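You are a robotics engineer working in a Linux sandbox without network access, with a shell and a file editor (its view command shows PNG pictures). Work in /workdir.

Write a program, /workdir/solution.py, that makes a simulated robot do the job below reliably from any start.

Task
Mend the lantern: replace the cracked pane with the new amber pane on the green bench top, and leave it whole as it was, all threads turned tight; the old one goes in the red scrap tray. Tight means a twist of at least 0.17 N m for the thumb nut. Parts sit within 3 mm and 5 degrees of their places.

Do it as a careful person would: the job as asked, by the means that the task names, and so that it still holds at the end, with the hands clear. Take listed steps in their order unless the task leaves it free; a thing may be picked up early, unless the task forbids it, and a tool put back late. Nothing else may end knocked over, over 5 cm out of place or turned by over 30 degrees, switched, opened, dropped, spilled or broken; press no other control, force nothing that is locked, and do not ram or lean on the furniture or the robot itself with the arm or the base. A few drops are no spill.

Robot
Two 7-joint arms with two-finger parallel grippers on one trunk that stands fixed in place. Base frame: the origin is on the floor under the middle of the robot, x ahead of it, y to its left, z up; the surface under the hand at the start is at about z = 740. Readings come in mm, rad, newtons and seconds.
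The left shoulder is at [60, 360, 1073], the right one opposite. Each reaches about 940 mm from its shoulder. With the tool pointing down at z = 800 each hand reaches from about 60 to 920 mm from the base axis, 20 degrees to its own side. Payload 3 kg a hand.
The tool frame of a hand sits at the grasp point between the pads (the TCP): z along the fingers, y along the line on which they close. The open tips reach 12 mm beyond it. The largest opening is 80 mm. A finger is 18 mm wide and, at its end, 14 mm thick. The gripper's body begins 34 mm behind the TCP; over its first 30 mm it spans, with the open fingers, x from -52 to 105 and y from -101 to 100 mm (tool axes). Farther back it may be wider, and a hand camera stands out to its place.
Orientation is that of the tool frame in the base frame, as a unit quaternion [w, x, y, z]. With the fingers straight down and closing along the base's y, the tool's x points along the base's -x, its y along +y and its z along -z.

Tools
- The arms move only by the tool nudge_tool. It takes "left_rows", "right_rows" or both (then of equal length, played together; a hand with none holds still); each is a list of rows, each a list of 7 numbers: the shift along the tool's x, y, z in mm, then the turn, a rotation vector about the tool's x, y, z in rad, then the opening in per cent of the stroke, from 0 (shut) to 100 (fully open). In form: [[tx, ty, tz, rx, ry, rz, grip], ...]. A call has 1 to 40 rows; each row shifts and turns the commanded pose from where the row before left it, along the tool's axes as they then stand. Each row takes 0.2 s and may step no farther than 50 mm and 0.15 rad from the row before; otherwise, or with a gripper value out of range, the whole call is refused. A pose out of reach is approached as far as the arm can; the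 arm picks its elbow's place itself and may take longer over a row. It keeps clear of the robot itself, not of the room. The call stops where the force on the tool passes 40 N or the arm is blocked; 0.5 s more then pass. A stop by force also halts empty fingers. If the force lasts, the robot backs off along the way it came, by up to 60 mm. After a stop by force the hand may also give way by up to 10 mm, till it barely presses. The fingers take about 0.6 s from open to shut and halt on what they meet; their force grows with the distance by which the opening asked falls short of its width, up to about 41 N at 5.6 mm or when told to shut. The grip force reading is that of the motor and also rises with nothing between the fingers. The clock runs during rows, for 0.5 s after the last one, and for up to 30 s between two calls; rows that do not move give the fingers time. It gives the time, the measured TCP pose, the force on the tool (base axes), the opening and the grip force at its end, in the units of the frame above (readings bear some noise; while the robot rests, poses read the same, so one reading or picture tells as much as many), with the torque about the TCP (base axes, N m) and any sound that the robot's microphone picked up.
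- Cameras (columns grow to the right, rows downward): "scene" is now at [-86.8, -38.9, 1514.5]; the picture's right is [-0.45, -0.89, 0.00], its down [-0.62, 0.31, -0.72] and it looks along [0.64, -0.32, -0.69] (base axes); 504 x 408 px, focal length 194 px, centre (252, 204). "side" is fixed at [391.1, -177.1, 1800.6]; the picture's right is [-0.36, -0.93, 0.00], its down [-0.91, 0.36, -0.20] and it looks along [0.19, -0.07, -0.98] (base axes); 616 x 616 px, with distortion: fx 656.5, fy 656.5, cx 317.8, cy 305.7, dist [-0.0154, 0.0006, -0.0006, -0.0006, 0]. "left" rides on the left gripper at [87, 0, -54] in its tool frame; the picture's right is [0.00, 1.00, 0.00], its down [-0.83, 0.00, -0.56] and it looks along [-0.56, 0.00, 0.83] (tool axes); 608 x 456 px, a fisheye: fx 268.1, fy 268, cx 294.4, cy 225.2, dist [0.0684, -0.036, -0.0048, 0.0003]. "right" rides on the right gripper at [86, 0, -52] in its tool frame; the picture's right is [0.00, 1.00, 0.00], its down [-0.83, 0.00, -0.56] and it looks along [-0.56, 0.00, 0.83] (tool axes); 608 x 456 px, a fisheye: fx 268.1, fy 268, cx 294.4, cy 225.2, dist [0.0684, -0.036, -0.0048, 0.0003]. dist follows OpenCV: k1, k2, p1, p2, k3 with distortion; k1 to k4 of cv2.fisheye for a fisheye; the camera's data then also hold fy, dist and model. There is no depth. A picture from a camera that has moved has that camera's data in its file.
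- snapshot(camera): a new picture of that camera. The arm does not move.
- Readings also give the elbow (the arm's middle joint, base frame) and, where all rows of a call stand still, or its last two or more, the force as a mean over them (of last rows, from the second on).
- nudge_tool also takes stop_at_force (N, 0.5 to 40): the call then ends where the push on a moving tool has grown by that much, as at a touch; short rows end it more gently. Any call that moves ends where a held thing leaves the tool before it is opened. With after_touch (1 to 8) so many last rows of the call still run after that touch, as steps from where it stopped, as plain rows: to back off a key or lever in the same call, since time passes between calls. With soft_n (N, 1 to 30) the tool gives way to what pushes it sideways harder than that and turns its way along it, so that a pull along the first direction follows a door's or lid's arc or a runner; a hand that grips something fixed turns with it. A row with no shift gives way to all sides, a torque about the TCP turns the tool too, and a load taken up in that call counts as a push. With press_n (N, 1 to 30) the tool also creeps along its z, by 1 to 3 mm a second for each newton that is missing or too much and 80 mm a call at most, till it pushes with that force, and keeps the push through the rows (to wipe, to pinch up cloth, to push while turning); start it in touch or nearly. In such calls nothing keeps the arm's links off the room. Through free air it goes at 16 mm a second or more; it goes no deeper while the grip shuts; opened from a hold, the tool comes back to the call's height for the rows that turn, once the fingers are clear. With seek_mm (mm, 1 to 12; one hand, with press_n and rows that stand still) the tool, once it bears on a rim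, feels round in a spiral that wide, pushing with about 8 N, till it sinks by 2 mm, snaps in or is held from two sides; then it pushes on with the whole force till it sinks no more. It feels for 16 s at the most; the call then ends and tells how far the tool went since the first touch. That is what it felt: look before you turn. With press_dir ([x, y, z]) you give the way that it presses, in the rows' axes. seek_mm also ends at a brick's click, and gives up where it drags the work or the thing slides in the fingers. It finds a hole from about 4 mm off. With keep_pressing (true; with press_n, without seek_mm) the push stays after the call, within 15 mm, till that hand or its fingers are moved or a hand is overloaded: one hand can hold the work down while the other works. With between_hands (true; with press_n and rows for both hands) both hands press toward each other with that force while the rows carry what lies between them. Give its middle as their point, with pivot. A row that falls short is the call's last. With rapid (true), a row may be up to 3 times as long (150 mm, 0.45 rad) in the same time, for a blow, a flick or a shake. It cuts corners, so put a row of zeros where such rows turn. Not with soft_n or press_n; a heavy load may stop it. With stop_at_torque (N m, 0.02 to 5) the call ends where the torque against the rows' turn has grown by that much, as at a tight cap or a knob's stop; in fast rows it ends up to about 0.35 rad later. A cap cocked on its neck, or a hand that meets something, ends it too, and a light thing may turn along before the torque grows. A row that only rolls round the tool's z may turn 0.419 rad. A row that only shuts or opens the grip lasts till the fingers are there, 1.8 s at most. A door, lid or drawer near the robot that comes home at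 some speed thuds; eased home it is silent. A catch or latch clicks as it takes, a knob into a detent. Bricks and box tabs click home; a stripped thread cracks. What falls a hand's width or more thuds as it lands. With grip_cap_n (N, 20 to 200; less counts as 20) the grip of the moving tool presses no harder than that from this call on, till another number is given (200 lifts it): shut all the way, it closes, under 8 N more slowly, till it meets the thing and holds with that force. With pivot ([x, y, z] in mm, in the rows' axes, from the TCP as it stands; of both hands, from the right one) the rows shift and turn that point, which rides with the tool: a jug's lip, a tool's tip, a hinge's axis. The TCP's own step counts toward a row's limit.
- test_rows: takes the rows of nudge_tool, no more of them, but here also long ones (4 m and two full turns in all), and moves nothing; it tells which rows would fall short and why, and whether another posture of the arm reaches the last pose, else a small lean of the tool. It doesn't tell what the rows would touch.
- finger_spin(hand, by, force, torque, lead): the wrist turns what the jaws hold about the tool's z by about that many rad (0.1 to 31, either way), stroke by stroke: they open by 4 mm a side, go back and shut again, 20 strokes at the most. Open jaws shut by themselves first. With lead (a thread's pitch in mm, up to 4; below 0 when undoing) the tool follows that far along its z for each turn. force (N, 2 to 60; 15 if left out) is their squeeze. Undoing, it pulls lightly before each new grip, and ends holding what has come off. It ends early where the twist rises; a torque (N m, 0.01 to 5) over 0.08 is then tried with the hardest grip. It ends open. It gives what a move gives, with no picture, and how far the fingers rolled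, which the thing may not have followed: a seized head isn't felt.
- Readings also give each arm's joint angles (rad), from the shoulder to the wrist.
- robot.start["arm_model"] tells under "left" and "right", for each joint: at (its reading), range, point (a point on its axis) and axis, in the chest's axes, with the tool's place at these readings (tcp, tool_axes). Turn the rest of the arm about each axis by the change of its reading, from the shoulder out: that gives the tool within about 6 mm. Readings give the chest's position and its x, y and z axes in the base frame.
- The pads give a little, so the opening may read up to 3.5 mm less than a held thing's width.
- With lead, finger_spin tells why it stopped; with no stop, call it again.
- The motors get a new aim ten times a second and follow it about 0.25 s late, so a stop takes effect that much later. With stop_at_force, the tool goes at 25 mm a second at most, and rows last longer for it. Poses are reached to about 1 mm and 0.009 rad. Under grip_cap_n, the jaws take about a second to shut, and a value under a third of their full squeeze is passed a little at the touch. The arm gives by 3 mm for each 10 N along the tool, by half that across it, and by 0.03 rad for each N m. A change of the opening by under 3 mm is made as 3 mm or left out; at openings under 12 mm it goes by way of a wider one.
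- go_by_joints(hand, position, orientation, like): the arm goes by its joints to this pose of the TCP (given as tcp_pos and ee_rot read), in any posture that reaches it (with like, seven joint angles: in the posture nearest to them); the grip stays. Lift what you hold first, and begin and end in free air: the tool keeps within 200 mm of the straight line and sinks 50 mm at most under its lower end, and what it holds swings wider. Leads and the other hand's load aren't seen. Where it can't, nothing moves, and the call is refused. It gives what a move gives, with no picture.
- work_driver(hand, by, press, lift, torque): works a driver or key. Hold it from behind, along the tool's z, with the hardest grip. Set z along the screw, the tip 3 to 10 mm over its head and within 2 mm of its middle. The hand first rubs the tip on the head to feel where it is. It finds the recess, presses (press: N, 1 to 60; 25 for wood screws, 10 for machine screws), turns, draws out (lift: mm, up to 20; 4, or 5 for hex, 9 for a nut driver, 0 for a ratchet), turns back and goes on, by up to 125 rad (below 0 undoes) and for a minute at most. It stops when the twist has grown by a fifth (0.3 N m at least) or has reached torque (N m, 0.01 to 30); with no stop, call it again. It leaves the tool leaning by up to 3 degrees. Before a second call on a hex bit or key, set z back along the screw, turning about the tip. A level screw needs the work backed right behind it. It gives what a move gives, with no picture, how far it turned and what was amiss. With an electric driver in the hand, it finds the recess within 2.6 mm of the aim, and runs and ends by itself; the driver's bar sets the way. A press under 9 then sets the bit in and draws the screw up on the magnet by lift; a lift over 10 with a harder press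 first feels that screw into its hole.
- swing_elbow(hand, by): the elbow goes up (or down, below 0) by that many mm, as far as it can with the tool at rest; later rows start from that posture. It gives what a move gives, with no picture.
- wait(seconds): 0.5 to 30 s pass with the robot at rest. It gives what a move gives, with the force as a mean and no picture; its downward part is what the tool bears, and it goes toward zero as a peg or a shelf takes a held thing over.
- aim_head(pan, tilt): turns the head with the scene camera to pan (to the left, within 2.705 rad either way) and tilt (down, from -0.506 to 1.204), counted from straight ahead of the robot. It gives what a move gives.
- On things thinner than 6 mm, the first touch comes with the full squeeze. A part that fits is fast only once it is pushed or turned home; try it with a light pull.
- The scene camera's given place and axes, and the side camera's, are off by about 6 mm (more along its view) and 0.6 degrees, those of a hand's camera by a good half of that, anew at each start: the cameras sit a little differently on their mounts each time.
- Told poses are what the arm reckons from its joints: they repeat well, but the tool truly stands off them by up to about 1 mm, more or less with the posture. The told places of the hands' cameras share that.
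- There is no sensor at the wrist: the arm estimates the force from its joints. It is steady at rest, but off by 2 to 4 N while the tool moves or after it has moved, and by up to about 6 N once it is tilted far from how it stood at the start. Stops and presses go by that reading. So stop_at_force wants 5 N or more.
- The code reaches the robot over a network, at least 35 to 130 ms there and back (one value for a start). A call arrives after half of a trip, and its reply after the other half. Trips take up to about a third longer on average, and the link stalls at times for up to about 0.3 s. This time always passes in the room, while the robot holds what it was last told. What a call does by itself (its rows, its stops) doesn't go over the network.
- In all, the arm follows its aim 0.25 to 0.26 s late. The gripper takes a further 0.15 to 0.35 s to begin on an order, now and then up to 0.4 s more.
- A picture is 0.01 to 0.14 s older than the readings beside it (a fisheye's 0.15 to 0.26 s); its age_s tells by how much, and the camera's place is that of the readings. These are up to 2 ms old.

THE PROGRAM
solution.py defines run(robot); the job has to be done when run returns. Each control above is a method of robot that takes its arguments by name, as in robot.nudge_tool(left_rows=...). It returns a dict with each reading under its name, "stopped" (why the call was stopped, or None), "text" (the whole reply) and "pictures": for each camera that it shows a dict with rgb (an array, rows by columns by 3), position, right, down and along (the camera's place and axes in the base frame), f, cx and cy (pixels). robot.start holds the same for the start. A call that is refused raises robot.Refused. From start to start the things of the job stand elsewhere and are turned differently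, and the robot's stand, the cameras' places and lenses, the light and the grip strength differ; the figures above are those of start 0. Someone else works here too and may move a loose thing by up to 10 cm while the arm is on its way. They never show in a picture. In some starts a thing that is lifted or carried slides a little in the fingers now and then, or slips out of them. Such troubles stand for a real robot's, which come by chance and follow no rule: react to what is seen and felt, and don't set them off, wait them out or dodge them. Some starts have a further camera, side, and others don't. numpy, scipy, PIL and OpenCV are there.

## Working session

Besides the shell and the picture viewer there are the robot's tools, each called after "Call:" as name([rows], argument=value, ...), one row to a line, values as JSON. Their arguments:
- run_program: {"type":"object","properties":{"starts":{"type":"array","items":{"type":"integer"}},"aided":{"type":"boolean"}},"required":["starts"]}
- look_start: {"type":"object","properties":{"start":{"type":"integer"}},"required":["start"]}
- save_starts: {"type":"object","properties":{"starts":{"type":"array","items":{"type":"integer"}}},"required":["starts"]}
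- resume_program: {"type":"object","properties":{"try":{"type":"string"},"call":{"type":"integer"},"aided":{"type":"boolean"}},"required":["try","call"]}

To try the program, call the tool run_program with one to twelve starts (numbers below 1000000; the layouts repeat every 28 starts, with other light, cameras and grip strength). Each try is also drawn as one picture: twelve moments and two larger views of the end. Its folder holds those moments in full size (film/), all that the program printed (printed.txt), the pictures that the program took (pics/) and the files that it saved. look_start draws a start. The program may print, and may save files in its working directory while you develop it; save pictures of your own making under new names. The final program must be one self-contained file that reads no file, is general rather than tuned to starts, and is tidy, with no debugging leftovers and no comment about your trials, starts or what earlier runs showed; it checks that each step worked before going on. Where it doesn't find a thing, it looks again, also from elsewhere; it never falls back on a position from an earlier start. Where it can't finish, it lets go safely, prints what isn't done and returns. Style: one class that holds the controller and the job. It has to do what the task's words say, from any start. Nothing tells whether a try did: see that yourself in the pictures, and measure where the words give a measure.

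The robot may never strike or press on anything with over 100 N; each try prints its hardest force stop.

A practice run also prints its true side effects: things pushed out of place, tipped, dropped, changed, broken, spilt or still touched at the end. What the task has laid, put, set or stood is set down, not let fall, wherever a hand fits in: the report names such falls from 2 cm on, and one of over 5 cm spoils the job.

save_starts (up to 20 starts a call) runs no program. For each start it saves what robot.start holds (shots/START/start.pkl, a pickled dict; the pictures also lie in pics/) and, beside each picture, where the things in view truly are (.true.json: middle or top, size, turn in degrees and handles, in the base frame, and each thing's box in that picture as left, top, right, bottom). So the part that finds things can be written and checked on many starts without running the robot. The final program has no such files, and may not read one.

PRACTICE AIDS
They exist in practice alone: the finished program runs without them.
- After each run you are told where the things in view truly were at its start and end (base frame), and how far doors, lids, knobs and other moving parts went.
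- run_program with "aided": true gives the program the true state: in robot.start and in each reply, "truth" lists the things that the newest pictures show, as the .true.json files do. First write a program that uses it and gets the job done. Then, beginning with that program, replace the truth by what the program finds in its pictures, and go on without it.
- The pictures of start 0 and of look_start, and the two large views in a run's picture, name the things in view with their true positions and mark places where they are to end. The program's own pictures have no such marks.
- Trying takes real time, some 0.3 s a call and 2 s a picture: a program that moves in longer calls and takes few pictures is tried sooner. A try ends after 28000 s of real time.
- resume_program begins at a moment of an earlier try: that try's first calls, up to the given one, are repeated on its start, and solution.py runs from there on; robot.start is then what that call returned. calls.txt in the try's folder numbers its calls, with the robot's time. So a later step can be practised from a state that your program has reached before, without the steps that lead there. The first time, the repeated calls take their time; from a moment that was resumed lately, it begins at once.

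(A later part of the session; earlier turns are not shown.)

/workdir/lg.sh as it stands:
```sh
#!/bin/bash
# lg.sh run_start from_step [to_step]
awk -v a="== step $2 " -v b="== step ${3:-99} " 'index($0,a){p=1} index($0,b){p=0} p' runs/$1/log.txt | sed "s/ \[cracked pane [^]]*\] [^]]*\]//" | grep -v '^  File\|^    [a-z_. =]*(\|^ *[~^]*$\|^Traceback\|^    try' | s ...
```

```bash
cd /workdir && cat src/f_job.py
```

```text
    # ----------------------------------------------------------------------------- handling

    def hover(self, tool):
        """This pose, but at the lantern raised till all is above its top, as it may have been moved."""
        if gap(tool, self.lantern.T) > 2 * WALL:
            return tool
        moving = [thing(fingers(0), tool)] + ([thing(self.held.solids, tool @ self.hold)] if self.held else [])
        return raised(tool, max(0, outline([self.lantern])[:, 2].max() + 20 - outline(moving)[:, 2].min()))

    def feasible(self, part, grasps, rise=0):
        """Those of the grasps, set higher by rise, that leave the fingers room and haven't failed twice."""
        T = self.where(part)
        tools = self.usable([raised(T @ G, rise) for G in grasps], 1, part.opening)
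        return [inverse(T) @ tool for tool in tools
                if sum(gap(tool, other) < 6 and abs(tool[:3, 1] @ other[:3, 1]) > 0.9 for other in part.misses) < 2]

    def usual_grasp(self, part):
        """One of the usual poses of the tool on the part, if there is one by which it gets to its next place."""
        if part.fallen:
            return None
        T, grasps = self.where(part), self.feasible(part, part.grasps)
        if part.seated or part.kind == "nut":
            wishes = [[T]] if part.spot is None else [turned_by(part.spot, part.period), [T]]
        else:
            wishes = [turned_by(self.lantern.T @ part.home, period) for period in part.keying]
        return first_of(self.best_of([(G, [T @ G, goal @ G]) for G in grasps for goal in goals]) for goals in wishes)

    def awkward_grasp(self, part):
        """A pose of the tool on a part that can't be taken in the usual way."""
        T = self.where(part)
        choices = (self.feasible(part, grasps, rise) for grasps in part.awkward for rise in part.rises)
        grasp = first_of(self.best_of([(G, [T @ G, backed(T @ G, 35)]) for G in grasps]) for grasps in choices)
        if grasp is None:
            raise RuntimeError(f"{part.name} lies where the fingers can't get round it")
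        return grasp

    def take(self, part):
        """Close the fingers on the part. True if that is by one of the usual grasps."""
        if abs(self.read("joint angles")[2]) > np.pi / 2:  # the shoulder has turned over
            self.unwind()
        for _ in range(8):
            usual = self.usual_grasp(part)
            grasp = self.awkward_grasp(part) if usual is None else usual
            self.opening = part.opening
            self.travel(self.hover(backed(self.where(part) @ grasp, 35)))
            if not part.fallen and not self.locate(self.lantern if part.seated else part):
                continue
            target = self.where(part) @ grasp
            self.align(backed(target, 26))
            if self.descend(target, step=5) < 2.5:
                hold = inverse(self.tool()) @ self.where(part)
                self.set_opening(0)
                if abs(self.read("gripper_width") - part.width) < 3.6:
                    self.held, self.hold = part, pose((hold[0, 3], inverse(grasp)[1, 3], hold[2, 3]))
                    self.hold[:3, :3], part.misses = inverse(grasp)[:3, :3], []
                    return usual is not None
                self.set_opening(part.opening)
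            part.misses.append(target)
            self.move(backed(target, 35))
            if part.fallen:
                self.find(part, self.where(part))
        raise RuntimeError(f"{part.name} can't be grasped")

    def lift(self):
        """Draw the held part straight up, clear of where it stood."""
        part = self.held
        part.solids, part.seated, part.fallen = KINDS[part.kind]["solids"], False, False
        self.assemble()
        goals = [self.hover(raised(self.aim, height)) for height in range(36, 200, 12)]
        if not self.move(next((T for T, room in zip(goals, self.rooms(goals, 0)) if room > 10), goals[0]), step=8):
            raise RuntimeError(f"{part.name} is stuck")

    def pick_up(self, part):
        """Take the part off its place. True if the hand then has it by one of the usual grasps."""
        usual = self.take(part)
        if part.kind == "nut" and part.seated:
            self.unscrew()
        self.lift()
        if part.kind == "pane" and not usual:
            self.regrasp()
        return usual or part.kind == "pane"

    def fetch(self, part):
        """Pick up a loose part; till that is by one of the usual grasps, park it anew."""
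        for _ in range(8):
            if self.pick_up(part):
                return
            self.park()
        raise RuntimeError(f"{part.name} can't be stood up")

    def let_go(self, seated=False):
        part, self.held = self.held, None
        part.T, part.seated = self.tool() @ self.hold, seated
        self.assemble()
        self.play([self.eased()] * 2, [0, part.opening])
        self.move(raised(self.aim, 35), step=20, rest=4)

    def bookings(self, but):
        return [thing(part.solids, part.spot) for part in self.parts if part is not but and part.spot is not None]

    def bare_spots(self, part, least, ample):
        """Poses for the part with at least so much bare bench round it; those with ample room, and near, come first."""
        free = self.bare.copy()
        for item in self.things() + self.bookings(but=part):
            cv2.fillConvexPoly(free, footprint(item, self.cells[0, 0]), 0)
        clearance = cv2.distanceTransform(np.pad(free, 1), cv2.DIST_L2, 5)[1:-1, 1:-1] * CELL
        places, spots = self.cells[::4, ::4], []
        out = np.linalg.norm((places - self.shoulder)[..., :2], axis=-1)
        remoteness = np.linalg.norm(places - self.lantern.T[:3, 3], axis=-1) + np.maximum(out, 600)
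        for yaw in np.arange(0, part.period, np.pi / 12):
            shape = np.zeros((49, 49), np.uint8)
            cv2.fillConvexPoly(shape, footprint(thing(part.solids, upright(0, 0, 0, yaw)), -24 * CELL), 1)
            room = cv2.erode(clearance, shape)[::4, ::4] * (out > 335)  # closer in, the hand can't point down
            merit = 8 * np.minimum(room, ample) - remoteness
            spots += [(m, place, yaw) for m, place in zip(merit[room > least], places[room > least])]
        return (upright(*place, yaw) for _, place, yaw in sorted(spots, key=lambda spot: -spot[0]))

    def handy_spots(self, part):
        """Bare spots, some way apart, at which the hand has room and to which it gets with ease."""
        found, things = [], self.things() + self.bookings(but=part)
        for spot in self.bare_spots(part, self.leeway, self.leeway):
            tools = [spot @ G for G in part.grasps if self.reaches(spot @ G) and self.stretch(spot @ G) < 700]
            if (tools and all(gap(spot, other) > 25 for other in found)
                    and any(room > 20 and self.route(raised(tool, 30))
                            for tool, room in zip(tools, self.rooms(tools, things=things)))):
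                found.append(spot)
                yield spot

    def plan_parking(self):
        """Book places for the two big parts, as roomy as the bench allows, so that the nuts are put elsewhere."""
        for self.leeway in (34, 26, 20, 14, 6):
            for self.roof.spot in self.handy_spots(self.roof):
                self.frame.spot = first_of(self.handy_spots(self.frame))
                if self.frame.spot is not None:
                    return
        raise RuntimeError("there is no room on the bench for the lantern's parts")

    def set_down(self, choose):
        """Bring the held part down on the first bare spot for which choose gives a tool pose with enough room."""
        ample, blocked = self.leeway + 2 if lean_of(self.hold) < 0.6 else 120, []
        for room, spot in ((room, spot) for room in (14, 4) for spot in self.bare_spots(self.held, room, ample)):
            goal = choose(spot, room + 4) if all(gap(spot, other) > 80 for other in blocked) else None
            if goal is None or self.route(raised(goal, 30)) is None:
                continue
            resting = goal @ self.hold
            self.travel(raised(goal, 30))
            self.check_hold(self.look())
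            goal = resting @ inverse(self.hold)
            self.descend(raised(goal, 8), step=5)
            if self.descend(raised(goal, -4)) < 8 + self.unseen_slide():
                return
            self.move(raised(goal, 30))
            blocked.append(spot)
            if len(blocked) == 4:
                break
        raise RuntimeError(f"there is no place to put {self.held.name}")

    def unseen_slide(self):
        """How far the held part may hang lower than it is thought to."""
        return 22 if self.held.kind == "pane" else 3

    def park(self):
        """Set the held part down on the bench: upright if the hand can lean that far, else on its side."""
        part, lean = self.held, lean_of(self.hold)
        axis = unit(np.cross(self.hold[2, :3], -UP))
        tilts = np.unique(np.maximum(0 if lean < 1.3 else 1.5, lean - np.arange(0.45, 0.86, 0.08)))
        lies = [pose(turn=axis * tilt) for tilt in tilts]
        lies = [raised(lie, -outline([thing(part.solids, lie)])[:, 2].min()) for lie in lies]

        def choose(spot, margin):
            return first_of(self.carry_pose(spot, part.period, margin if lean < 0.1 else 2.5, lie) for lie in lies)

        self.set_down(choose)
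        part.spot = None
        self.let_go()
        if lean < 0.1:
            self.locate(part)
        else:
            self.find(part, part.T)

    def set_right(self, part):
        """Park a loose part anew till it stands upright and can be taken in the usual way."""
        for _ in range(8):
            if part.seated or (self.parked(part) and self.usual_grasp(part) is not None):
                return
            self.pick_up(part)
            self.park()
        raise RuntimeError(f"{part.name} can't be stood up")

    def regrasp(self):
        """Stand the held pane on the bench, and shift the fingers round it to the middle of its top."""
        pane = self.held
        grasp = min(pane.grasps, key=lambda G: np.linalg.norm(turn_between(G, inverse(self.hold))))

        def choose(spot, margin):
            T = self.best_of([(T, [T @ grasp, T @ inverse(self.hold)]) for T in turned_by(spot, np.pi)], margin + 7)
            return None if T is None else T @ inverse(self.hold)

        self.set_down(choose)
        target = at_height(self.tool() @ self.hold, BENCH) @ grasp
        self.held = None
        self.set_opening(12.5)
        reached = self.follow(self.line(self.aim, target, step=6) + [target] * 2)
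        self.held, self.hold = pane, inverse(grasp) if reached else inverse(self.tool()) @ target @ inverse(grasp)
        self.play([self.aim] * 4, [0] * 4)
        standing = at_height(self.tool() @ self.hold, BENCH)
        self.hold = inverse(self.tool()) @ standing @ pose((pane_shift(self.look(), standing), 0, 0))
        self.lift()

    def seat(self):
        """Lower the held part into its place in the lantern; a nut onto the start of its thread."""
        part, failures = self.held, 0
        home = raised(part.home, THREAD if part.kind == "nut" else 0)
        for attempt in range(10):
            goal = first_of(self.carry_pose(self.lantern.T @ home, period) for period in part.keying)
            if goal is None:
                raise RuntimeError(f"{part.name} can't be brought to its place")
            self.travel(self.hover(raised(goal, part.depth + 20)))
            view = self.look()
            self.check_hold(view)
            if self.locate(self.lantern, view):
                T, yaw = self.lantern.T @ home, yaw_of(self.tool() @ self.hold)
                yaw -= (part.kind != "nut") * wrapped(yaw - yaw_of(T), np.pi)
                goal = upright(*T[:3, 3], yaw) @ inverse(self.hold)
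                self.align(raised(goal, part.depth + 6 + self.unseen_slide()))
                if self.lower(goal, part.depth):
                    return
                self.move(at_height(self.aim, goal[2, 3] + part.depth + 45), step=8)
            elif attempt % 3 < 2:
                continue
            failures += 1
            if part.kind != "pane":  # it may have tipped in the fingers
                self.park()
                self.fetch(part)
            elif failures % 2 == 0:
                self.regrasp()
        raise RuntimeError(f"{part.name} doesn't go into its place")

    def lower(self, goal, depth):
        """Lower the held part by depth into goal. If a small one bears on a rim, feel for the way in.
        A broad one would tip and wedge on a stud, so it goes on only if it has slipped over both."""
        broad = self.held.kind in BROAD
        entered = raised(goal, depth - 5 if broad else max(depth - 7, -1))
        bears = self.descend(entered) > 3
        if broad and (bears or self.has_tipped()):
            return False
        if bears:
            self.play([self.aim] * 3, press_n=8, seek_mm=4)
            if self.tool()[2, 3] > entered[2, 3] + 3:
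                return False
            goal = at_height(self.aim, goal[2, 3])
        if self.aim[2, 3] > goal[2, 3] + 8:
            self.descend(raised(goal, 5), step=5)
        return self.descend(raised(goal, -2)) < 1.5 + self.unseen_slide()

    def lay_in_tray(self):
        """Lean the held pane over the tray's floor, set its foot down and let it sink on a finger."""
        pane = self.held
        for _ in range(4):
            options = []
            for yaw in yaw_of(self.tray.T) + np.arange(0, 2 * np.pi, np.pi / 12):
                for back, turn in ((42, 0), (42, np.pi), (28, 0), (28, np.pi)):
                    foot = upright(*self.tray.T[:2, 3], BENCH + 5.5, yaw) @ pose((0, back, 0), (0.66, 0, 0))
                    goal = foot @ upright(0, 0, 0, turn) @ inverse(self.hold)
                    options.append(((goal, -heading(yaw + np.pi / 2)), [goal, raised(goal, 40)]))
            choice = self.best_of(options, 3)
            if choice is None:
                raise RuntimeError("the scrap tray is out of reach")
            goal, away = choice
            before = self.tray.T
            self.travel(raised(goal, 40))
            if self.locate(self.tray):
                goal = self.tray.T @ inverse(before) @ goal
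                self.descend(raised(goal, 8), step=5)
                if self.descend(raised(goal, -4)) < self.unseen_slide():
                    break
                self.move(raised(goal, 40))
        else:
            raise RuntimeError("the cracked pane doesn't go into the tray")
        self.held = pane.T = None
        self.move(raised(self.aim, 1))
        for width in (12, 24, 40, 60, 80):
            self.set_opening(width)
        self.move(shifted(self.aim, 5 * away - 4 * UP), step=3)
        self.move(shifted(self.aim, 12 * away), step=3, rest=1)
        self.move(raised(self.aim, 60), step=20, rest=4)

    # --------------------------------------------------------------------------------- nuts

    def stroke_range(self, place):
        """The longest run of rolls through which the hand has room at this place."""
        rolls = np.arange(*EASY_ROLLS, 0.05)
        tall = [item for item in self.things() if item is not self.lantern]
        poses = [tool_down(place, self.yaw_for(place, roll)) for roll in rolls]
        free = [room > 12 for room in self.rooms(poses, things=tall)]
        edges = np.flatnonzero(np.diff(np.r_[0, free, 0])).reshape(-1, 2)
        first, last = max(edges, key=lambda run: run[1] - run[0], default=(0, 0))
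        if last - first < 6:
            raise RuntimeError("there is no room to turn a nut")
        return sorted(self.yaw_for(place, rolls[[first, last - 1]]))

    def yaw(self, T):
        return self.yaw_for(T[:3, 3], self.attitude(T)[1])

    def rolling(self, place, first, last, rise=0.0):
        """The poses of a roll about the tool's own axis, from one yaw to another."""
        shares = np.linspace(0, 1, int(abs(last - first) / 0.4) + 2)[1:]
        return [tool_down(place + rise * share * UP, first + (last - first) * share) for share in shares]

    def grip_anew(self, place, yaw, then=()):
        """Open, roll the hand back to yaw, close it on the nut with the TCP at place and go on through then."""
        eased, now, above = self.eased(), self.yaw(self.aim), place + 2 * UP
        back = [eased, tool_down(above, now), *self.rolling(above, now, yaw)]
        if not self.play([eased] + back, [0] + [self.held.opening] * len(back)):
            raise RuntimeError("the hand met something beside a nut")
        self.aim = self.tool()
        self.play([tool_down(place, yaw)] * 2 + list(then), [self.held.opening] + [0] * (1 + len(then)))

    def run_nut(self, first, last):
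        """Turn the held nut, stroke by stroke, from the first number of turns off its seat to the last."""
        place = self.where(self.held)[:3, 3] + NUT_GRIP * UP
        low, high = self.stroke_range(place)
        yaw = low if last > first else high
        turns = np.linspace(first, last, int(abs(last - first) * 2 * np.pi / (high - low)) + 2)
        heights = np.minimum(THREAD, turns * PITCH)
        for more, height, rise in zip(np.diff(turns), heights, np.diff(heights)):
            start = place + height * UP
            self.grip_anew(start, yaw, self.rolling(start, yaw, yaw + more * 2 * np.pi, rise))

    def unscrew(self):
        """Run the held nut up its stud. If it hangs on at the top, run it in a little and out again."""
        turns = 0.0
        for _ in range(4):
            self.run_nut(turns, TURNS + 0.6)
            self.hold = inverse(tool_down((0, 0, self.tool()[2, 3] - self.where(self.held)[2, 3] - THREAD), 0))
            if self.comes_off():
                return
            turns = TURNS - 0.7
            self.run_nut(TURNS, turns)
        raise RuntimeError("a thumb nut doesn't come off")

    def comes_off(self):
        """Raise the nut a little. If the lantern rises with it, lower it again."""
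        start = self.aim
        self.held.seated = False
        self.assemble()
        self.move(raised(start, 6), step=3, rest=4)
        found = fit(self.lantern, [self.look()], self.things(but=self.lantern), (5, 5, 4, 0.04, 0.04, 0.1))
        self.held.seated = True
        if (found.T @ self.held.home)[2, 3] < self.where(self.held)[2, 3] + 2.5:
            return True
        self.move(start, step=2)
        return False

    def screw_down(self):
        """Run the nut down its stud, and then pull it round bit by bit till it is tight.

        One reading of the twist tells little, and its offset is learnt while the nut runs freely.
        The nut is tight once several readings in a row are at twice TIGHT, or once two grips have slipped
        on it at more than TIGHT, or once it drags the pressed-down lantern round, which takes more still."""
        place = at_height(self.tool() @ self.hold, BENCH + SEAT["nut"] + NUT_GRIP)[:3, 3]
        low, high = self.stroke_range(place)
        turns, spent, wary, slips, drags, idle, twists = 0.0, True, 0, 0, 0, [], []

        def twist_over(least, readings):
            return sum(twists[-readings:]) > readings * least

        while not (twist_over(2.2 * TIGHT, 5) or slips == 2 or drags + twist_over(TIGHT, 3) >= 2):
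            if turns > TURNS + 2:
                raise RuntimeError("a thumb nut doesn't get tight")
            if spent:
                self.grip_anew(place + max(0, THREAD - turns * PITCH) * UP, high)
            before, to_go = self.yaw(self.aim), (TURNS - 0.15 - turns) * 2 * np.pi
            if to_go > PULL and wary <= 0:
                wary = 0 if self.press_round(min(before - low, to_go), stop_at_torque=0.4) else 12
                drags, twists = 0, []
                idle += [] if wary else [self.read("moment")[2]]
            else:
                if not twists:
                    self.dragged(place)  # the lantern also creeps while the nut runs freely
                self.press_round(PULL)
                twists.append(self.read("moment")[2] - np.median(idle or 0))
                drags += int(self.dragged(place) > PULL / 2)
                wary -= not twist_over(TIGHT, 1)
            sunk = self.tool()[2, 3] < place[2] - 1.8
            slips += sunk and twist_over(TIGHT, 6)
            turns += (before - self.yaw(self.aim)) / (2 * np.pi)
            spent = sunk or self.yaw(self.aim) - low < PULL
        if self.tool()[2, 3] > place[2] + 3:
            raise RuntimeError("a thumb nut jams before it is down")

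    def press_round(self, angle, **options):
        """Turn the held nut clockwise, pressing on it."""
        yaw = self.yaw(self.aim)
        return self.play(self.rolling(self.aim[:3, 3], yaw, yaw - angle), press_n=10, **options)

    def dragged(self, place):
        """How far the lantern has turned clockwise round the stud at place since it was last seen."""
        view, last = self.look(), self.lantern.T
        guesses = [pose(place, -angle * UP) @ pose(-place) @ last for angle in np.arange(0, 0.6, 0.04)]
        fits = [fit(thing(self.lantern.solids, T), [view], play=(1, 1, 0, 0, 0, 0.02), reaches=(6, 2)) for T in guesses]
        found = max(fits, key=lambda found: found.count)
        if found.share > 0.35:
            self.lantern.T = found.T
        return turn_between(self.lantern.T, last)[2]

    # -------------------------------------------------------------------------------- steps

    def lose(self, part, how):
        """Break off the step, because its part has gone astray."""
        self.stray, self.held = part, None
        raise RuntimeError(f"{part.name} {how}")

    def persist(self, step):
        """Do the step; if its part goes astray, find that and begin again."""
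        for tries_left in range(5, -1, -1):
            try:
                return step()
            except RuntimeError:
                if self.stray is None or not tries_left:
                    raise
                self.recover()

    def recover(self):
        """Find where the stray part has come to rest."""
        part, self.stray, last = self.stray, None, self.tool() @ self.hold
        part.T, part.seated = None, False
        self.assemble()
        self.opening = part.opening
        self.move(self.hover(raised(self.aim, 50)), rest=8)
        if part is not self.old_pane or not self.tray_holds_pane():
            self.find(part, last)

    def take_off(self, part):
        if part.seated:
            self.pick_up(part)
            self.park()
        self.set_right(part)

    def scrap_old_pane(self):
        if self.old_pane.seated or self.old_pane.T is not None:
            self.pick_up(self.old_pane)
            self.lay_in_tray()
            if not self.tray_holds_pane():
                self.lose(self.old_pane, "can't be seen in the tray")

    def put_on(self, part):
        if part.seated:
            return
        self.fetch(part)
        self.seat()
        if part.kind == "nut":
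            self.screw_down()
        self.let_go(seated=True)
        view = self.look()
        self.locate(self.lantern, view)
        if part.kind != "nut" and not self.sits_in_place(part, [view]):
            self.lose(part, "doesn't sit in its place")

    def steps(self):
        first, second = self.nuts
        return [("find the things", self.take_stock),
                ("take off the first nut", lambda: self.take_off(first)),
                ("take off the second nut", lambda: self.take_off(second)),
                ("take off the roof", lambda: self.take_off(self.roof)),
                ("take off the frame", lambda: self.take_off(self.frame)),
                ("put the cracked pane in the tray", self.scrap_old_pane),
                ("put in the new pane", lambda: self.put_on(self.new_pane)),
                ("put on the frame", lambda: self.put_on(self.frame)),
                ("put on the roof", lambda: self.put_on(self.roof)),
                ("screw on the first nut", lambda: self.put_on(second)),
                ("screw on the second nut", lambda: self.put_on(first)),
                ("draw back", self.draw_back)]

    def draw_back(self):
        self.opening = 80.0
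        self.travel(tool_down((350, -330 * self.side, BENCH + 380), np.pi))

    def put_away(self):
        """Set the held part down on the bench or in the tray, or else bring it back to its place in the lantern."""
        try:
            if self.held.kind == "pane":
                self.lay_in_tray()
            else:
                self.park()
        except RuntimeError:
            if self.held is None:
                return
            self.seat()
            self.let_go(seated=True)

    def give_up(self):
        """Let go of the held part where it is borne, and draw back."""
        try:
            if self.held and (self.held.seated or self.read("contact_force")[2] > 5):
                self.let_go()
            elif self.held:
                self.put_away()
            self.move(self.hover(raised(self.aim, 40)), stop_at_force=10)
            self.draw_back()
        except Exception as trouble:
            print(f"The arm stays where it is: {trouble}.")

    def mend(self):
        steps = self.steps()
        for number, (_, step) in enumerate(steps):
            try:
                self.persist(step)
            except Exception as trouble:
                print(f"Stopped: {trouble}. Not done: {', '.join(name for name, _ in steps[number:])}.")
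                self.give_up()
                return
        print("The lantern is mended.")


def run(robot):
    LanternMender(robot).mend()
```

```bash
cd /workdir && W=220 ./lg.sh 093_start317 56 66 | sed 's/ q7 .*E\[[^]]*\]//'; echo; W=220 ./lg.sh 093_start320 149 187 | sed 's/ q7 .*E\[[^]]*\]//'; ls; ls runs 2>/dev/null | tail -3
```

```text
__pycache__
build.sh
core.py
dev.py
drop.py
dv.py
e1.py
e10.py
e11.py
e12.py
e13.py
e14.py
e15.py
e16.py
e17.py
e18.py
e19.py
e2.py
e20.py
e21.py
e22.py
e23.py
e24.py
e25.py
e26.py
e27.py
e28.py
e29.py
e3.py
e30.py
e31.py
e32.py
e33.py
e34.py
e35.py
e36.py
e37.py
e38.py
e39.py
e4.py
e40.py
e41.py
e42.py
e43.py
e44.py
e5.py
e6.py
e7.py
e8.py
e9.py
ed.py
ev.sh
fallback_044.py
fallback_075.py
fits.py
harness.py
layouts.py
lg.sh
mont.py
mv.py
my
pics
probe.py
pv.py
rs.sh
runs
see.py
shots
show.py
sm.py
sm2.py
solution.py
src
src_035
src_055
src_061
src_067
src_081
src_083
start0
stub.py
summ.py
t1.py
t10.py
t11.py
t12.py
t13.py
t14.py
t15.py
t16.py
t17.py
t18.py
t19.py
t2.py
t20.py
t21.py
t22.py
t23.py
t24.py
t3.py
t30.py
t31.py
t32.py
t33.py
t34.py
t35.py
t36.py
t37.py
t38.py
t39.py
t4.py
t40.py
t41.py
t42.py
t43.py
t44.py
t45.py
t46.py
t47.py
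t48.py
t49.py
t5.py
t50.py
t51.py
t52.py
t53.py
t54.py
t55.py
t56.py
t57.py
t58.py
t6.py
t60.py
t61.py
t62.py
t63.py
t64.py
t7.py
t8.py
t9.py
tq.py
tq2.py
tq3.py
tw.py
tw2.py
twist.py
unused.py
xlib.py
xp.py
xp2.py
093_start319
093_start320
093_start321
```

```bash
cd /workdir && cat src/d_job.py
```

```text
# ---------------------------------------------------------------------------------- the job

ROLLS = (-3.63, 2.05)  # what the last joint can do, counted from where the camera faces the shoulder
EASY_ROLLS = (-3.1, 1.6)  # what it can do wherever the elbow is
STRETCH = (250.0, 716.0)  # how far the wrist may be from the shoulder
ELBOW_UP = (0.0, 0.0, 2.1, 0.0, 1.05, 0.0)  # the angles of the joints after the first, with the upper arm straight up
GIVE = 0.35  # how far the arm yields along the tool for each newton
PITCH, TURNS = 1.0, 6.0  # a nut's rise per turn, and by how many turns it is screwed on
THREAD = PITCH * TURNS
NUT_GRIP = 15.5  # the height of the TCP over a nut's underside
TIGHT = 0.17  # N m
PULL = 0.1  # the last of a nut's way goes in turns this short
QUARTERS = np.arange(4) * np.pi / 2
MOUNT_PLAY = (4, 4, 8, 0.01, 0.01, 0.01)

MAX_LEAN = 0.87  # how far the hand may lean from straight down
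ALL_ROUND, HALF_ROUND = np.arange(0, 2 * np.pi, 0.25), np.arange(0, np.pi, 0.1)


def tipped(grasps, tips):
    """The grasps turned about the line on which the fingers close; above 0 the camera's side goes up."""
    return [G @ pose(turn=(0, tip, 0)) for G in grasps for tip in tips]


def ever_more_tipped(grasps):
    """Lists of the grasps tipped ever farther; less so toward the camera, which would meet the bench."""
    return [tipped(grasps, (tip, -0.65 * tip)) for tip in np.arange(0, 3.6, 0.1)]


def endwise(middle):
    """Grasps from all round on the two ends of a part."""
    return [upright(0, 0, middle, yaw) @ pose(turn=(side * np.pi / 2, 0, 0)) for yaw in ALL_ROUND for side in (-1, 1)]


def anyhow(middle):
    """Grasps from all sides on a part that is about as round as a ball."""
    return [pose((0, 0, middle), turn) @ pose((0, 0, -3)) for turn in Rotation.random(2000, 0).as_rotvec()]


def across_bar(sides, y, z, places):
    """Grasps from above across a bar that runs along x, at these places on it."""
    return [upright(0, 0, 0, side) @ tool_down((x, y, z), yaw) for side in sides for x in places for yaw in (0, np.pi)]


def stud_holes(*heights):
    return [((x, y, z), np.sign(x * y)) for x in (-WALL, WALL) for y in (-WALL, WALL) for z in heights]


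def turned_about(point, turn):
    return pose(point, turn) @ pose(np.negative(point))


# What is known of each kind of part:
#   width, opening: how wide it is where it is held, and how far the fingers open to go round it
#   depth: how far it rises before it is free of its seat
#   period, flip: the turns after which it looks the same; mimic: the one after which it nearly does
#   keying: the turns after which it goes into its place again; the way round that it was comes first
#   marks, holes: the pattern that it is sought by, and its spots with a hole (1) or without (-1)
#   grasps: the tool's usual poses on it
#   awkward, rises: lists of further ones, the better first, and how much higher the fingers may be set
KINDS = {
    "nut": dict(solids=NUT, width=24.0, opening=36.0, depth=8.0, keying=[0.25],
                period=0.25, flip=np.eye(4), mimic=turned_about((0, 0, 12), (np.pi, 0, 0)),
                marks=top_marks(NUT[:1], 0), holes=[((0, 0, 0), 1), ((0, 0, 22), -1)],
                grasps=[tool_down((0, 0, NUT_GRIP), yaw) for yaw in ALL_ROUND],
                awkward=[*ever_more_tipped([tool_down((0, 0, 14.5), yaw) for yaw in ALL_ROUND]),
                         endwise(11), anyhow(11)],
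                rises=(0, 5, 10)),
    "roof": dict(solids=ROOF, width=27.0, opening=50.0, depth=20.0, keying=[2 * np.pi, np.pi],
                 period=np.pi / 2, flip=np.eye(4), mimic=upright(0, 0, 0, np.pi / 2),
                 marks=top_marks(ROOF[:1], 0), holes=stud_holes(6),
                 grasps=[tool_down((0, 0, 42), yaw) for yaw in QUARTERS],
                 awkward=ever_more_tipped([tool_down((0, 0, 42), yaw) for yaw in ALL_ROUND]), rises=(0, 5)),
    "frame": dict(solids=FRAME, width=24.0, opening=42.0, depth=34.0, keying=[2 * np.pi, np.pi],
                  period=np.pi / 2, flip=turned_about((0, 0, 7), unit(np.array([1, 1, 0])) * np.pi),
                  mimic=upright(0, 0, 0, np.pi / 2), marks=top_marks(FRAME, 0), holes=stud_holes(0, 14),
                  grasps=across_bar(QUARTERS, -WALL, 14, [0]),
                  awkward=ever_more_tipped(across_bar(QUARTERS, -WALL, 13, (-20, 0, 20))), rises=(0, 4)),
    "pane": dict(solids=PANE, width=5.0, opening=22.0, depth=88.0, keying=[np.pi],
                 period=np.pi, flip=turned_about(PANE[0].middle, (np.pi, 0, 0)),
                 mimic=turned_about(PANE[0].middle, (0, np.pi / 2, 0)), marks=top_marks(PANE + RACK, -8), holes=[],
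                 grasps=across_bar([0], 0, PANE_TOP - 8, [0]),
                 awkward=[tipped(across_bar([0], 0, PANE_TOP - 10, (-33, -22, -12, 12, 22, 33)),
                                 np.arange(-0.85, 0.86, 0.05))],
                 rises=(0,)),
}
BROAD = ("roof", "frame")  # these hide much from the camera, and tip in the fingers when they bear on a stud


def new_part(kind, name, home=None):
    """A part that is seated at home, its pose in the lantern, or else is at T: stood there, or fallen.
    spot is the place on the bench that is booked for it, misses are the tool's poses that failed to grasp it."""
    return Record(**KINDS[kind], kind=kind, name=name, home=home, seated=home is not None, fallen=False,
                  T=None, spot=None, misses=[])


def seated_solids(parts, count=None):
    """The solids, or the first count of them, of each of the parts that is seated, in the lantern's frame."""
    return [s for part in parts if part.seated for s in moved(part.solids[:count], part.home)]


class LanternMender:
    """The controller and the job. A step that can't be done raises a RuntimeError that says why."""

    def __init__(self, robot):
        self.robot, self.state = robot, robot.start
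        self.use("right")
        self.mount = np.eye(4)  # where the hand's camera truly sits, from where it is told to
        self.held, self.hold = None, None  # the part in the hand, and its pose in the tool frame
        self.stray = None  # the part that has left the fingers, or isn't where it was put
        self.nuts = [new_part("nut", "a thumb nut", upright(x, y, SEAT["nut"], 0)) for x, y in STUDS]
        self.roof = new_part("roof", "the roof", upright(0, 0, SEAT["roof"], 0))
        self.frame = new_part("frame", "the frame", upright(0, 0, SEAT["frame"], 0))
        self.panes = [new_part("pane", "a pane", upright(0, 0, 0, yaw) @ pose((0, -WALL, SEAT["pane"])))
                      for yaw in QUARTERS]
        self.new_pane = new_part("pane", "the new pane")
        self.new_pane.solids = PANE + RACK  # till it is lifted, the two are sought as one
        self.parts = [*self.nuts, self.roof, self.frame, *self.panes, self.new_pane]
        self.lantern = thing(BODY, None, kind="lantern", name="the lantern", period=np.pi)
        self.tray = thing(TRAY, None, kind="tray", name="the scrap tray", period=np.pi,
                          marks=top_marks([solid("red", (-85, 85), (-75, 75), (0, 25))], 0))
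        self.rack, self.fixtures = thing(RACK, None), []
        self.old_pane = self.bench = self.cells = self.bare = self.leeway = None
        self.assemble()

    # ------------------------------------------------------------------------------ the arm

    def use(self, hand):
        self.hand, self.side = hand, 1 if hand == "right" else -1
        self.shoulder = np.add(self.robot.start["chest position"], self.robot.start["arm_model"][hand]["point"][0])
        self.aim, self.opening = self.tool(), min(80.0, self.read("gripper_width"))

    def read(self, name):
        return self.state[f"{self.hand}_{name}"]

    def tool(self):
        w, x, y, z = self.read("ee_rot")
        return pose(self.read("tcp_pos"), Rotation.from_quat([x, y, z, w]).as_rotvec())

    def rows(self, poses, openings):
        """The rows that lead from the present aim through these poses, as the tools' argument."""
        rows = [[*(inverse(A) @ B)[:3, 3], *turn_between(A, B), opening / 0.8]
                for A, B, opening in zip([self.aim, *poses], poses, openings)]
        return {f"{self.hand}_rows": np.round(rows, 6).tolist()}

    def play(self, poses, openings=None, **options):
        """Run one row for each pose, with these openings or the present one. True if nothing stopped them."""
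        openings = openings or [self.opening] * len(poses)
        for first in range(0, len(poses), 40):
            last = min(first + 40, len(poses))
            self.state = self.robot.nudge_tool(**self.rows(poses[first:last], openings[first:last]), **options)
            self.aim, self.opening = poses[last - 1], openings[last - 1]
            if self.state["stopped"] or "seek_mm" in options:
                self.aim = self.tool()
            if "press_n" in options and not self.state["stopped"]:
                self.aim = at_height(self.aim, self.tool()[2, 3] - GIVE * options["press_n"])
            if self.held and self.read("gripper_width") < self.held.width - 3.6:
                self.lose(self.held, "slipped out of the fingers")
            if self.state["stopped"]:
                return False
        return True

    def set_opening(self, width):
        self.play([self.aim], [width])

    def eased(self):
        """The aim at which the hand no longer presses down."""
        return at_height(self.aim, max(self.aim[2, 3], self.tool()[2, 3]))

    def heed_reading(self):
        """In free air, take half of what the tool lacks of its aim for a lasting error."""
        error = inverse(self.aim) @ self.tool()
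        self.aim = self.aim @ pose(error[:3, 3] / 2, turn_between(np.eye(4), error) / 2)

    def wrist(self, T):
        out = T[:3, 3] - self.shoulder
        return T[:3, 3] - 207 * T[:3, 2] - 88 * unit(out - T[:3, 2] * (out @ T[:3, 2]))

    def yaw_for(self, place, roll):
        return bearing(place - self.shoulder) + np.pi - self.side * roll

    def attitude(self, T):
        """The hand's lean from straight down, as a rotation vector, and the roll of its last joint."""
        lean = unit(np.cross(-UP, T[:3, 2])) * lean_of(T)
        roll = self.side * (self.yaw_for(T[:3, 3], 0) - yaw_of(pose(turn=-lean) @ T))
        return lean, wrapped(roll - np.mean(ROLLS)) + np.mean(ROLLS)

    def stretch(self, T):
        return np.linalg.norm(self.wrist(T) - self.shoulder)

    def reaches(self, T):
        """Whether the arm gets there. Far out, the elbow has no choice and the whole roll can be used;
        close in, the wrist is bent too far for the fingers to point outward."""
        least, most = ROLLS if self.stretch(T) > 550 else EASY_ROLLS
        outward = max(0, T[:3, 2] @ heading(bearing(T[:3, 3] - self.shoulder)))
        return (lean_of(T) < MAX_LEAN and STRETCH[0] + 220 * outward < self.stretch(T) < STRETCH[1]
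                and least <= self.attitude(T)[1] <= most)

    def strain(self, T):
        """How awkward a pose is for the arm."""
        beyond = max(0, self.stretch(T) - 690, STRETCH[0] + 200 * lean_of(T) - self.stretch(T))
        return 3 * abs(self.attitude(T)[1]) + 40 * lean_of(T) + 0.5 * beyond

    def can_follow(self, goal):
        """Whether the robot says that the arm can go from where it is to goal. Asked for leaning poses only."""
        if lean_of(goal) < 0.2:
            return True
        poses = self.line(self.aim, goal)
        poses = poses[::-(len(poses) // 40 + 1)][::-1]
        return "fall short" not in self.robot.test_rows(**self.rows(poses, [self.opening] * len(poses)))["text"]

    def line(self, A, B, step=40.0):
        """The poses of a straight move, rolling the way that the last joint can follow."""
        ends = []
        for T in (A, B):
            lean, roll = self.attitude(T)
            ends.append(np.array([*T[:3, 3], *lean, self.yaw_for(T[:3, 3], roll)]))
        change = ends[1] - ends[0]
        count = max(np.linalg.norm(change[:3]) / step, (np.linalg.norm(change[3:6]) + abs(change[6])) / 0.14)
        return [pose(s[:3], s[3:6]) @ tool_down((0, 0, 0), s[6]) for s in np.linspace(*ends, int(count) + 2)[1:]]

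    def move(self, goal, step=40.0, rest=0, **options):
        return self.play(self.line(self.aim, goal, step) + [goal] * rest, **options)

    def align(self, goal):
        """Go exactly to a pose close by, through free air."""
        for _ in range(3):
            self.move(goal, step=15, rest=1)
            self.heed_reading()
            if gap(self.tool(), goal) < 0.7:
                break

    def descend(self, goal, step=2.0):
        """Go gently down to goal, or till the hand bears on something. Tells how far it stays above."""
        for _ in range(6):
            before = self.tool()[2, 3]
            if self.move(goal, step, stop_at_force=6) or not goal[2, 3] + 2 < self.tool()[2, 3] < before - 1:
                break
        return self.tool()[2, 3] - goal[2, 3]

    # ------------------------------------------------------------------------ finding a way

    def assemble(self):
        """Bring the lantern's model, and the pattern it is sought by, up to date with its parts."""
        self.lantern.solids = BODY + seated_solids(self.parts)
        topmost = (seated_solids([self.roof, *self.nuts], 1) or seated_solids([self.frame])
                   or BODY[:1] + POSTS + seated_solids(self.parts))
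        self.lantern.marks = top_marks(topmost)

    def where(self, part):
        return self.lantern.T @ part.home if part.seated else part.T

    def parked(self, part):
        """Whether the part stands upright and flat on the bench."""
        return not part.seated and part.T[2, 3] + tilt_of(part.T) * size_of(part.solids) / 2 < BENCH + 4

    def things(self, but=None):
        """All that is known to stand on the bench."""
        loose = [part for part in self.parts if not part.seated and part is not self.held]
        return [item for item in (self.lantern, self.tray, self.rack, *self.fixtures, *loose)
                if item is not but and item.T is not None]

    def rooms(self, poses, width=None, things=None):
        """For each pose of the tool, how far hand and forearm stay off the things and the bench.
        With width, the fingers at that opening count too, and so does the part that they hold."""
        things = self.things() if things is None else things
        moving = [thing(HAND, np.eye(4))]
        if width is not None:
            moving += [thing(fingers(width), np.eye(4))] + ([thing(self.held.solids, self.hold)] if self.held else [])
        fixed, own = outline(things), outline(moving)
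        for T in poses:
            points, theirs = carry_points(T, own), carry_points(inverse(T), fixed)
            back = unit(self.shoulder - self.wrist(T))
            across = unit(np.cross(back, T[:3, 2]))
            forearm = self.wrist(T) + np.vstack([np.outer(np.arange(0, 300, 20), back), 50 * across, -50 * across])
            yield min(points[:, 2].min() - BENCH, *(distance_to(item, theirs).min() for item in moving),
                      *(distance_to(item, points).min() for item in things),
                      *(distance_to(item, forearm).min() - 60 for item in things))

    def route(self, goal):
        """The poses of the lowest way to goal that keeps clear of everything, if there is one."""
        start = self.aim
        margin = min(20, *self.rooms([start, goal], self.opening)) - 1.5
        routes = [[start, goal]] if gap(start, goal) < 40 else []
        for first, back in ((0, 0), (0, 100), (100, 100)):
            for level in BENCH + np.arange(80, 420, 30):
                leave, arrive = (at_height(T, max(level, T[2, 3], goal[2, 3])) for T in (start, goal))
                corners = [shifted(T, by * heading(bearing(self.shoulder - T[:3, 3])))
                           for T, by in ((leave, first), (leave, back), (arrive, back), (arrive, first))]
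                routes.append([start, *corners, goal])
        for route in routes:
            legs = [(A, B) for A, B in zip(route, route[1:]) if not np.allclose(A, B)]
            probes = [T for leg in legs for T in self.line(*leg, step=20)]
            if (all(STRETCH[0] - 25 < self.stretch(T) < STRETCH[1] + 4 for T in probes)
                    and all(room > margin for room in self.rooms(probes, self.opening))):
                return [T for A, B in legs for T in self.line(A, B) + [B]] + [goal] * 3
        return None

    def follow(self, route):
        """Run along the route. True if the tool got to its end."""
        if not self.play(route):
            raise RuntimeError("the arm met something on its way")
        lack = inverse(self.tool()) @ route[-1]
        if np.linalg.norm(lack[:3, 3]) > 8 or np.linalg.norm(turn_between(self.tool(), route[-1])) > 0.05:
            self.aim = self.tool()
            return False
        self.heed_reading()
        return True

    def unwind(self):
        """Bring the arm back into its usual posture, with the elbow up. This is done high over the bench,
        so far out that the upper arm stands straight: there the shoulder can turn with the tool at rest."""
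        yaw = bearing(self.lantern.T[:3, 3] - self.shoulder)
        goal = at_height(tool_down(self.shoulder + 540 * heading(yaw), yaw + np.pi), BENCH + 350)
        route = self.route(goal)
        if route:
            x, y, z, w = Rotation.from_matrix(goal[:3, :3]).as_quat().tolist()
            there = dict(hand=self.hand, position=goal[:3, 3].tolist(), orientation=[w, x, y, z])
            with suppress(self.robot.Refused):
                if not self.follow(route):
                    self.state = self.robot.go_by_joints(**there)
                self.state = self.robot.swing_elbow(hand=self.hand, by=300)
                self.state = self.robot.go_by_joints(**there, like=[self.side * yaw, *ELBOW_UP])
            self.aim = self.tool()

    def travel(self, goal):
        """Go to goal; if the arm falls short, once more from its usual posture."""
        route = self.route(goal)
        if route and self.follow(route):
            return
        self.unwind()
        route = self.route(goal)
        if not route or not self.follow(route):
            raise RuntimeError("the arm can't get to where it has to go")

    def usable(self, poses, margin=15.0, width=None):
        """Those of the poses that are in reach and leave the hand this much room."""
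        poses = [T for T in poses if self.reaches(T)]
        return [T for T, room in zip(poses, self.rooms(poses, width)) if room > margin]
```

```bash
cd /workdir && cat lg.sh; ls runs/093_start317 | head -30; cat ev.sh
```

```text
#!/bin/bash
# lg.sh run_start from_step [to_step]
awk -v a="== step $2 " -v b="== step ${3:-99} " 'index($0,a){p=1} index($0,b){p=0} p' runs/$1/log.txt | sed "s/ \[cracked pane [^]]*\] [^]]*\]//" | grep -v '^  File\|^    [a-z_. =]*(\|^ *[~^]*$\|^Traceback\|^    try' | sed "s/{'stop_at_force': 6}/SF/; s/yaw//; s/ tilt0.0//; s/ tilt0$//" | cut -c1-${W:-200}
calls.txt
ck0.pkl
ck1.pkl
film
film.png
fits.pkl
log.txt
pics
printed.txt
see.pkl
solution.py
#!/bin/bash
grep '^ [<>]\|FORCED\|EXC\|== \|HELD\|hold \|seek\|SITS\|MADE' runs/$1/log.txt | sed 's/ q7 .*E\[[^]]*\]//'| grep -v 'dragged\|check_hold\|> lower\|> lift\|set_right\|let_go\|stroke_r' | cut -c1-${W:-110}
```

```bash
cd /workdir && W=200 ./lg.sh 093_start317 1 2 | sed 's/ q7 .*E\[[^]]*\]//' | grep -A14 '> park' | head -40; echo; W=200 ./lg.sh 093_start320 6 | sed 's/ q7 .*E\[[^]]*\]//' | head -50
```

```text
 > park
  #56 [149] 20  p[517.3, -10.7, 908.8] F[0.8, -0.2, 3.9] Mz0.04 w0.0 heard: thud, thud row 13: the held thing left the tool
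EXC Astray('a thumb nut slipped out of the fingers') take_off park set_down travel follow play lose
 > recover
  #57 [152] 10  p[517.4, -10.3, 958.3] F[0.0, 0.0, 3.1] Mz0.14 w36.0 heard: thud
 > find a thumb nut 
  #58 [154] 8  p[494.7, 7.9, 1039.6] F[-0.6, -0.6, 2.4] Mz0.17 w36.0
  #59 snap [thumb nut [500.0, -124.0, 12.0] -81.0 tilt90]
  #60 [158] 15  p[494.9, -29.7, 1039.8] F[0.5, -0.1, 0.7] Mz0.13 w36.0
  #61 snap [thumb nut [500.0, -124.0, 12.0] -81.0 tilt90]
  #62 [165] 27  p[533.7, 14.0, 1040.0] F[0.6, -1.6, 0.6] Mz0.02 w36.0
  #63 snap [thumb nut [500.0, -124.0, 12.0] -81.0 tilt90]
  #64 [168] 15  p[544.5, -24.0, 1039.7] F[0.0, -1.1, 2.0] Mz0.13 w36.0
  #65 snap [thumb nut [500.0, -124.0, 12.0] -81.0 tilt90]
    fit white lantern 4v share 0.74 n1782 (669.8,47.4,740.0 147.2) moved[ 0.6  -0.49  0.  ] err[-0.16  0.42  0.  ] 0.2

== step 6 put in the new pane call 149 t 348 real 371 cpu 29
 > fetch the new pane
 > take the new pane
  #150 test every row is in reach
  #151 test every row is in reach
    awkward tip0.30 lean0.30 cam-0.30 G[-33.   0.  77.] stretch687 cpu1.7
  #152 [353] 9  p[833.5, 111.4, 857.9] F[-1.2, -2.8, 1.2] Mz-0.26 w22.4
  #153 snap
    fit pane 1v share 0.70 n141 (866.1,81.5,748.0 -45.0) moved[1.7  1.06 0.  ] err[0.1  0.46 0.5 ] -0.0
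  #154 [354] 2  p[837.3, 109.8, 850.1] F[-1.1, -0.5, 1.5] Mz-0.16 w22.4
  #155 [356] 6 SF p[843.1, 104.6, 825.2] F[-0.5, -0.6, 0.6] Mz-0.07 w22.4
  #156 [357] 1  p[843.1, 104.6, 825.0] F[0.0, 0.1, 0.9] Mz-0.13 w4.6
 < take False
 > lift
  #157 [359] 5  p[842.7, 105.0, 861.7] F[0.6, -2.5, -1.7] Mz-0.25 w4.6
 > regrasp
  #158 test every row is in reach
  #159 [366] 25  p[585.2, 55.1, 847.6] F[-0.9, -1.1, 0.8] Mz-0.05 w4.6
  #160 snap
 > check_hold 
    hold [-8.3 -0.  83.4] [0.469, -0.0, 3.106]
  #161 [368] 5 SF p[585.5, 55.3, 825.4] F[-0.8, 0.5, 0.0] Mz-0.01 w4.6
  #162 [370] 7 SF p[585.4, 55.3, 817.0] F[-2.0, -1.2, 2.6] Mz-0.14 w4.6 row 7: force
  #163 [371] 2 SF p[585.4, 55.0, 817.0] F[-1.1, 0.0, 2.5] Mz-0.18 w4.6 row 2: force
  #164 [373] 1  p[585.4, 55.0, 817.0] F[-0.8, 0.2, 1.7] Mz-0.18 w12.5
  #165 [375] 8  p[601.1, 82.7, 819.3] F[-0.5, 0.5, 2.1] Mz-0.06 w12.5
  #166 [377] 4  p[601.0, 82.6, 819.2] F[-0.5, 0.6, 2.0] Mz-0.05 w4.6
  #167 snap
    pane_shift 1.25 true [ 1.52 -0.21 42.99]
 > lift
  #168 [379] 5  p[601.4, 83.1, 855.2] F[0.1, 0.1, 2.1] Mz-0.47 w0.0 row 5: the held thing left the tool
EXC Astray('the new pane slipped out of the fingers') put_on fetch pick_up regrasp lift move play lose
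 > recover
  #169 [381] 10  p[601.0, 83.2, 905.7] F[0.5, -0.2, 1.3] Mz-0.26 w22.1
 > find the new pane 
  #170 [385] 15  p[575.2, 97.9, 1040.5] F[0.8, -0.6, 2.1] Mz-0.17 w22.1
  #171 snap [amber pane [604.0, 75.0, 755.0] 54.0 tilt73]
  #172 [389] 15  p[584.3, 60.3, 1040.7] F[1.5, -0.3, 0.9] Mz-0.3 w22.1
  #173 snap [amber pane [604.0, 75.0, 755.0] 54.0 tilt73]
  #174 [395] 25  p[613.9, 111.9, 1041.0] F[-1.1, 0.0, 1.0] Mz-0.44 w22.1
  #175 snap [amber pane [604.0, 75.0, 755.0] 54.0 tilt73]
  #176 [399] 15  p[631.1, 77.5, 1040.2] F[1.7, 1.6, 1.1] Mz-0.25 w22.1
  #177 snap [amber pane [604.0, 75.0, 755.0] 54.0 tilt73]
    fit white lantern 4v share 0.69 n1466 (593.4,234.6,740.0 135.8) moved[ 0.34 -0.25  0.  ] err[ 0.4  -0.42  0.  ] -0.2
    sightings 4 [[609.0, 70.0, 771.0], [623.0, 84.0, 897.0], [483.0, 70.0, 750.0]]
  #178 [406] 25  p[582.4, 84.5, 914.7] F[-1.5, -0.6, 1.0] Mz-0.14 w22.1
  #179 snap [amber pane [604.0, 75.0, 755.0] 54.0 tilt73]
  #180 [410] 15  p[590.8, 46.6, 914.3] F[-1.5, -1.8, 2.0] Mz-0.35 w22.1
  #181 snap [amber pane [604.0, 75.0, 755.0] 54.0 tilt73]
  #182 [417] 27  p[621.1, 97.5, 914.1] F[1.1, 0.8, 0.2] Mz-0.2 w22.1
```

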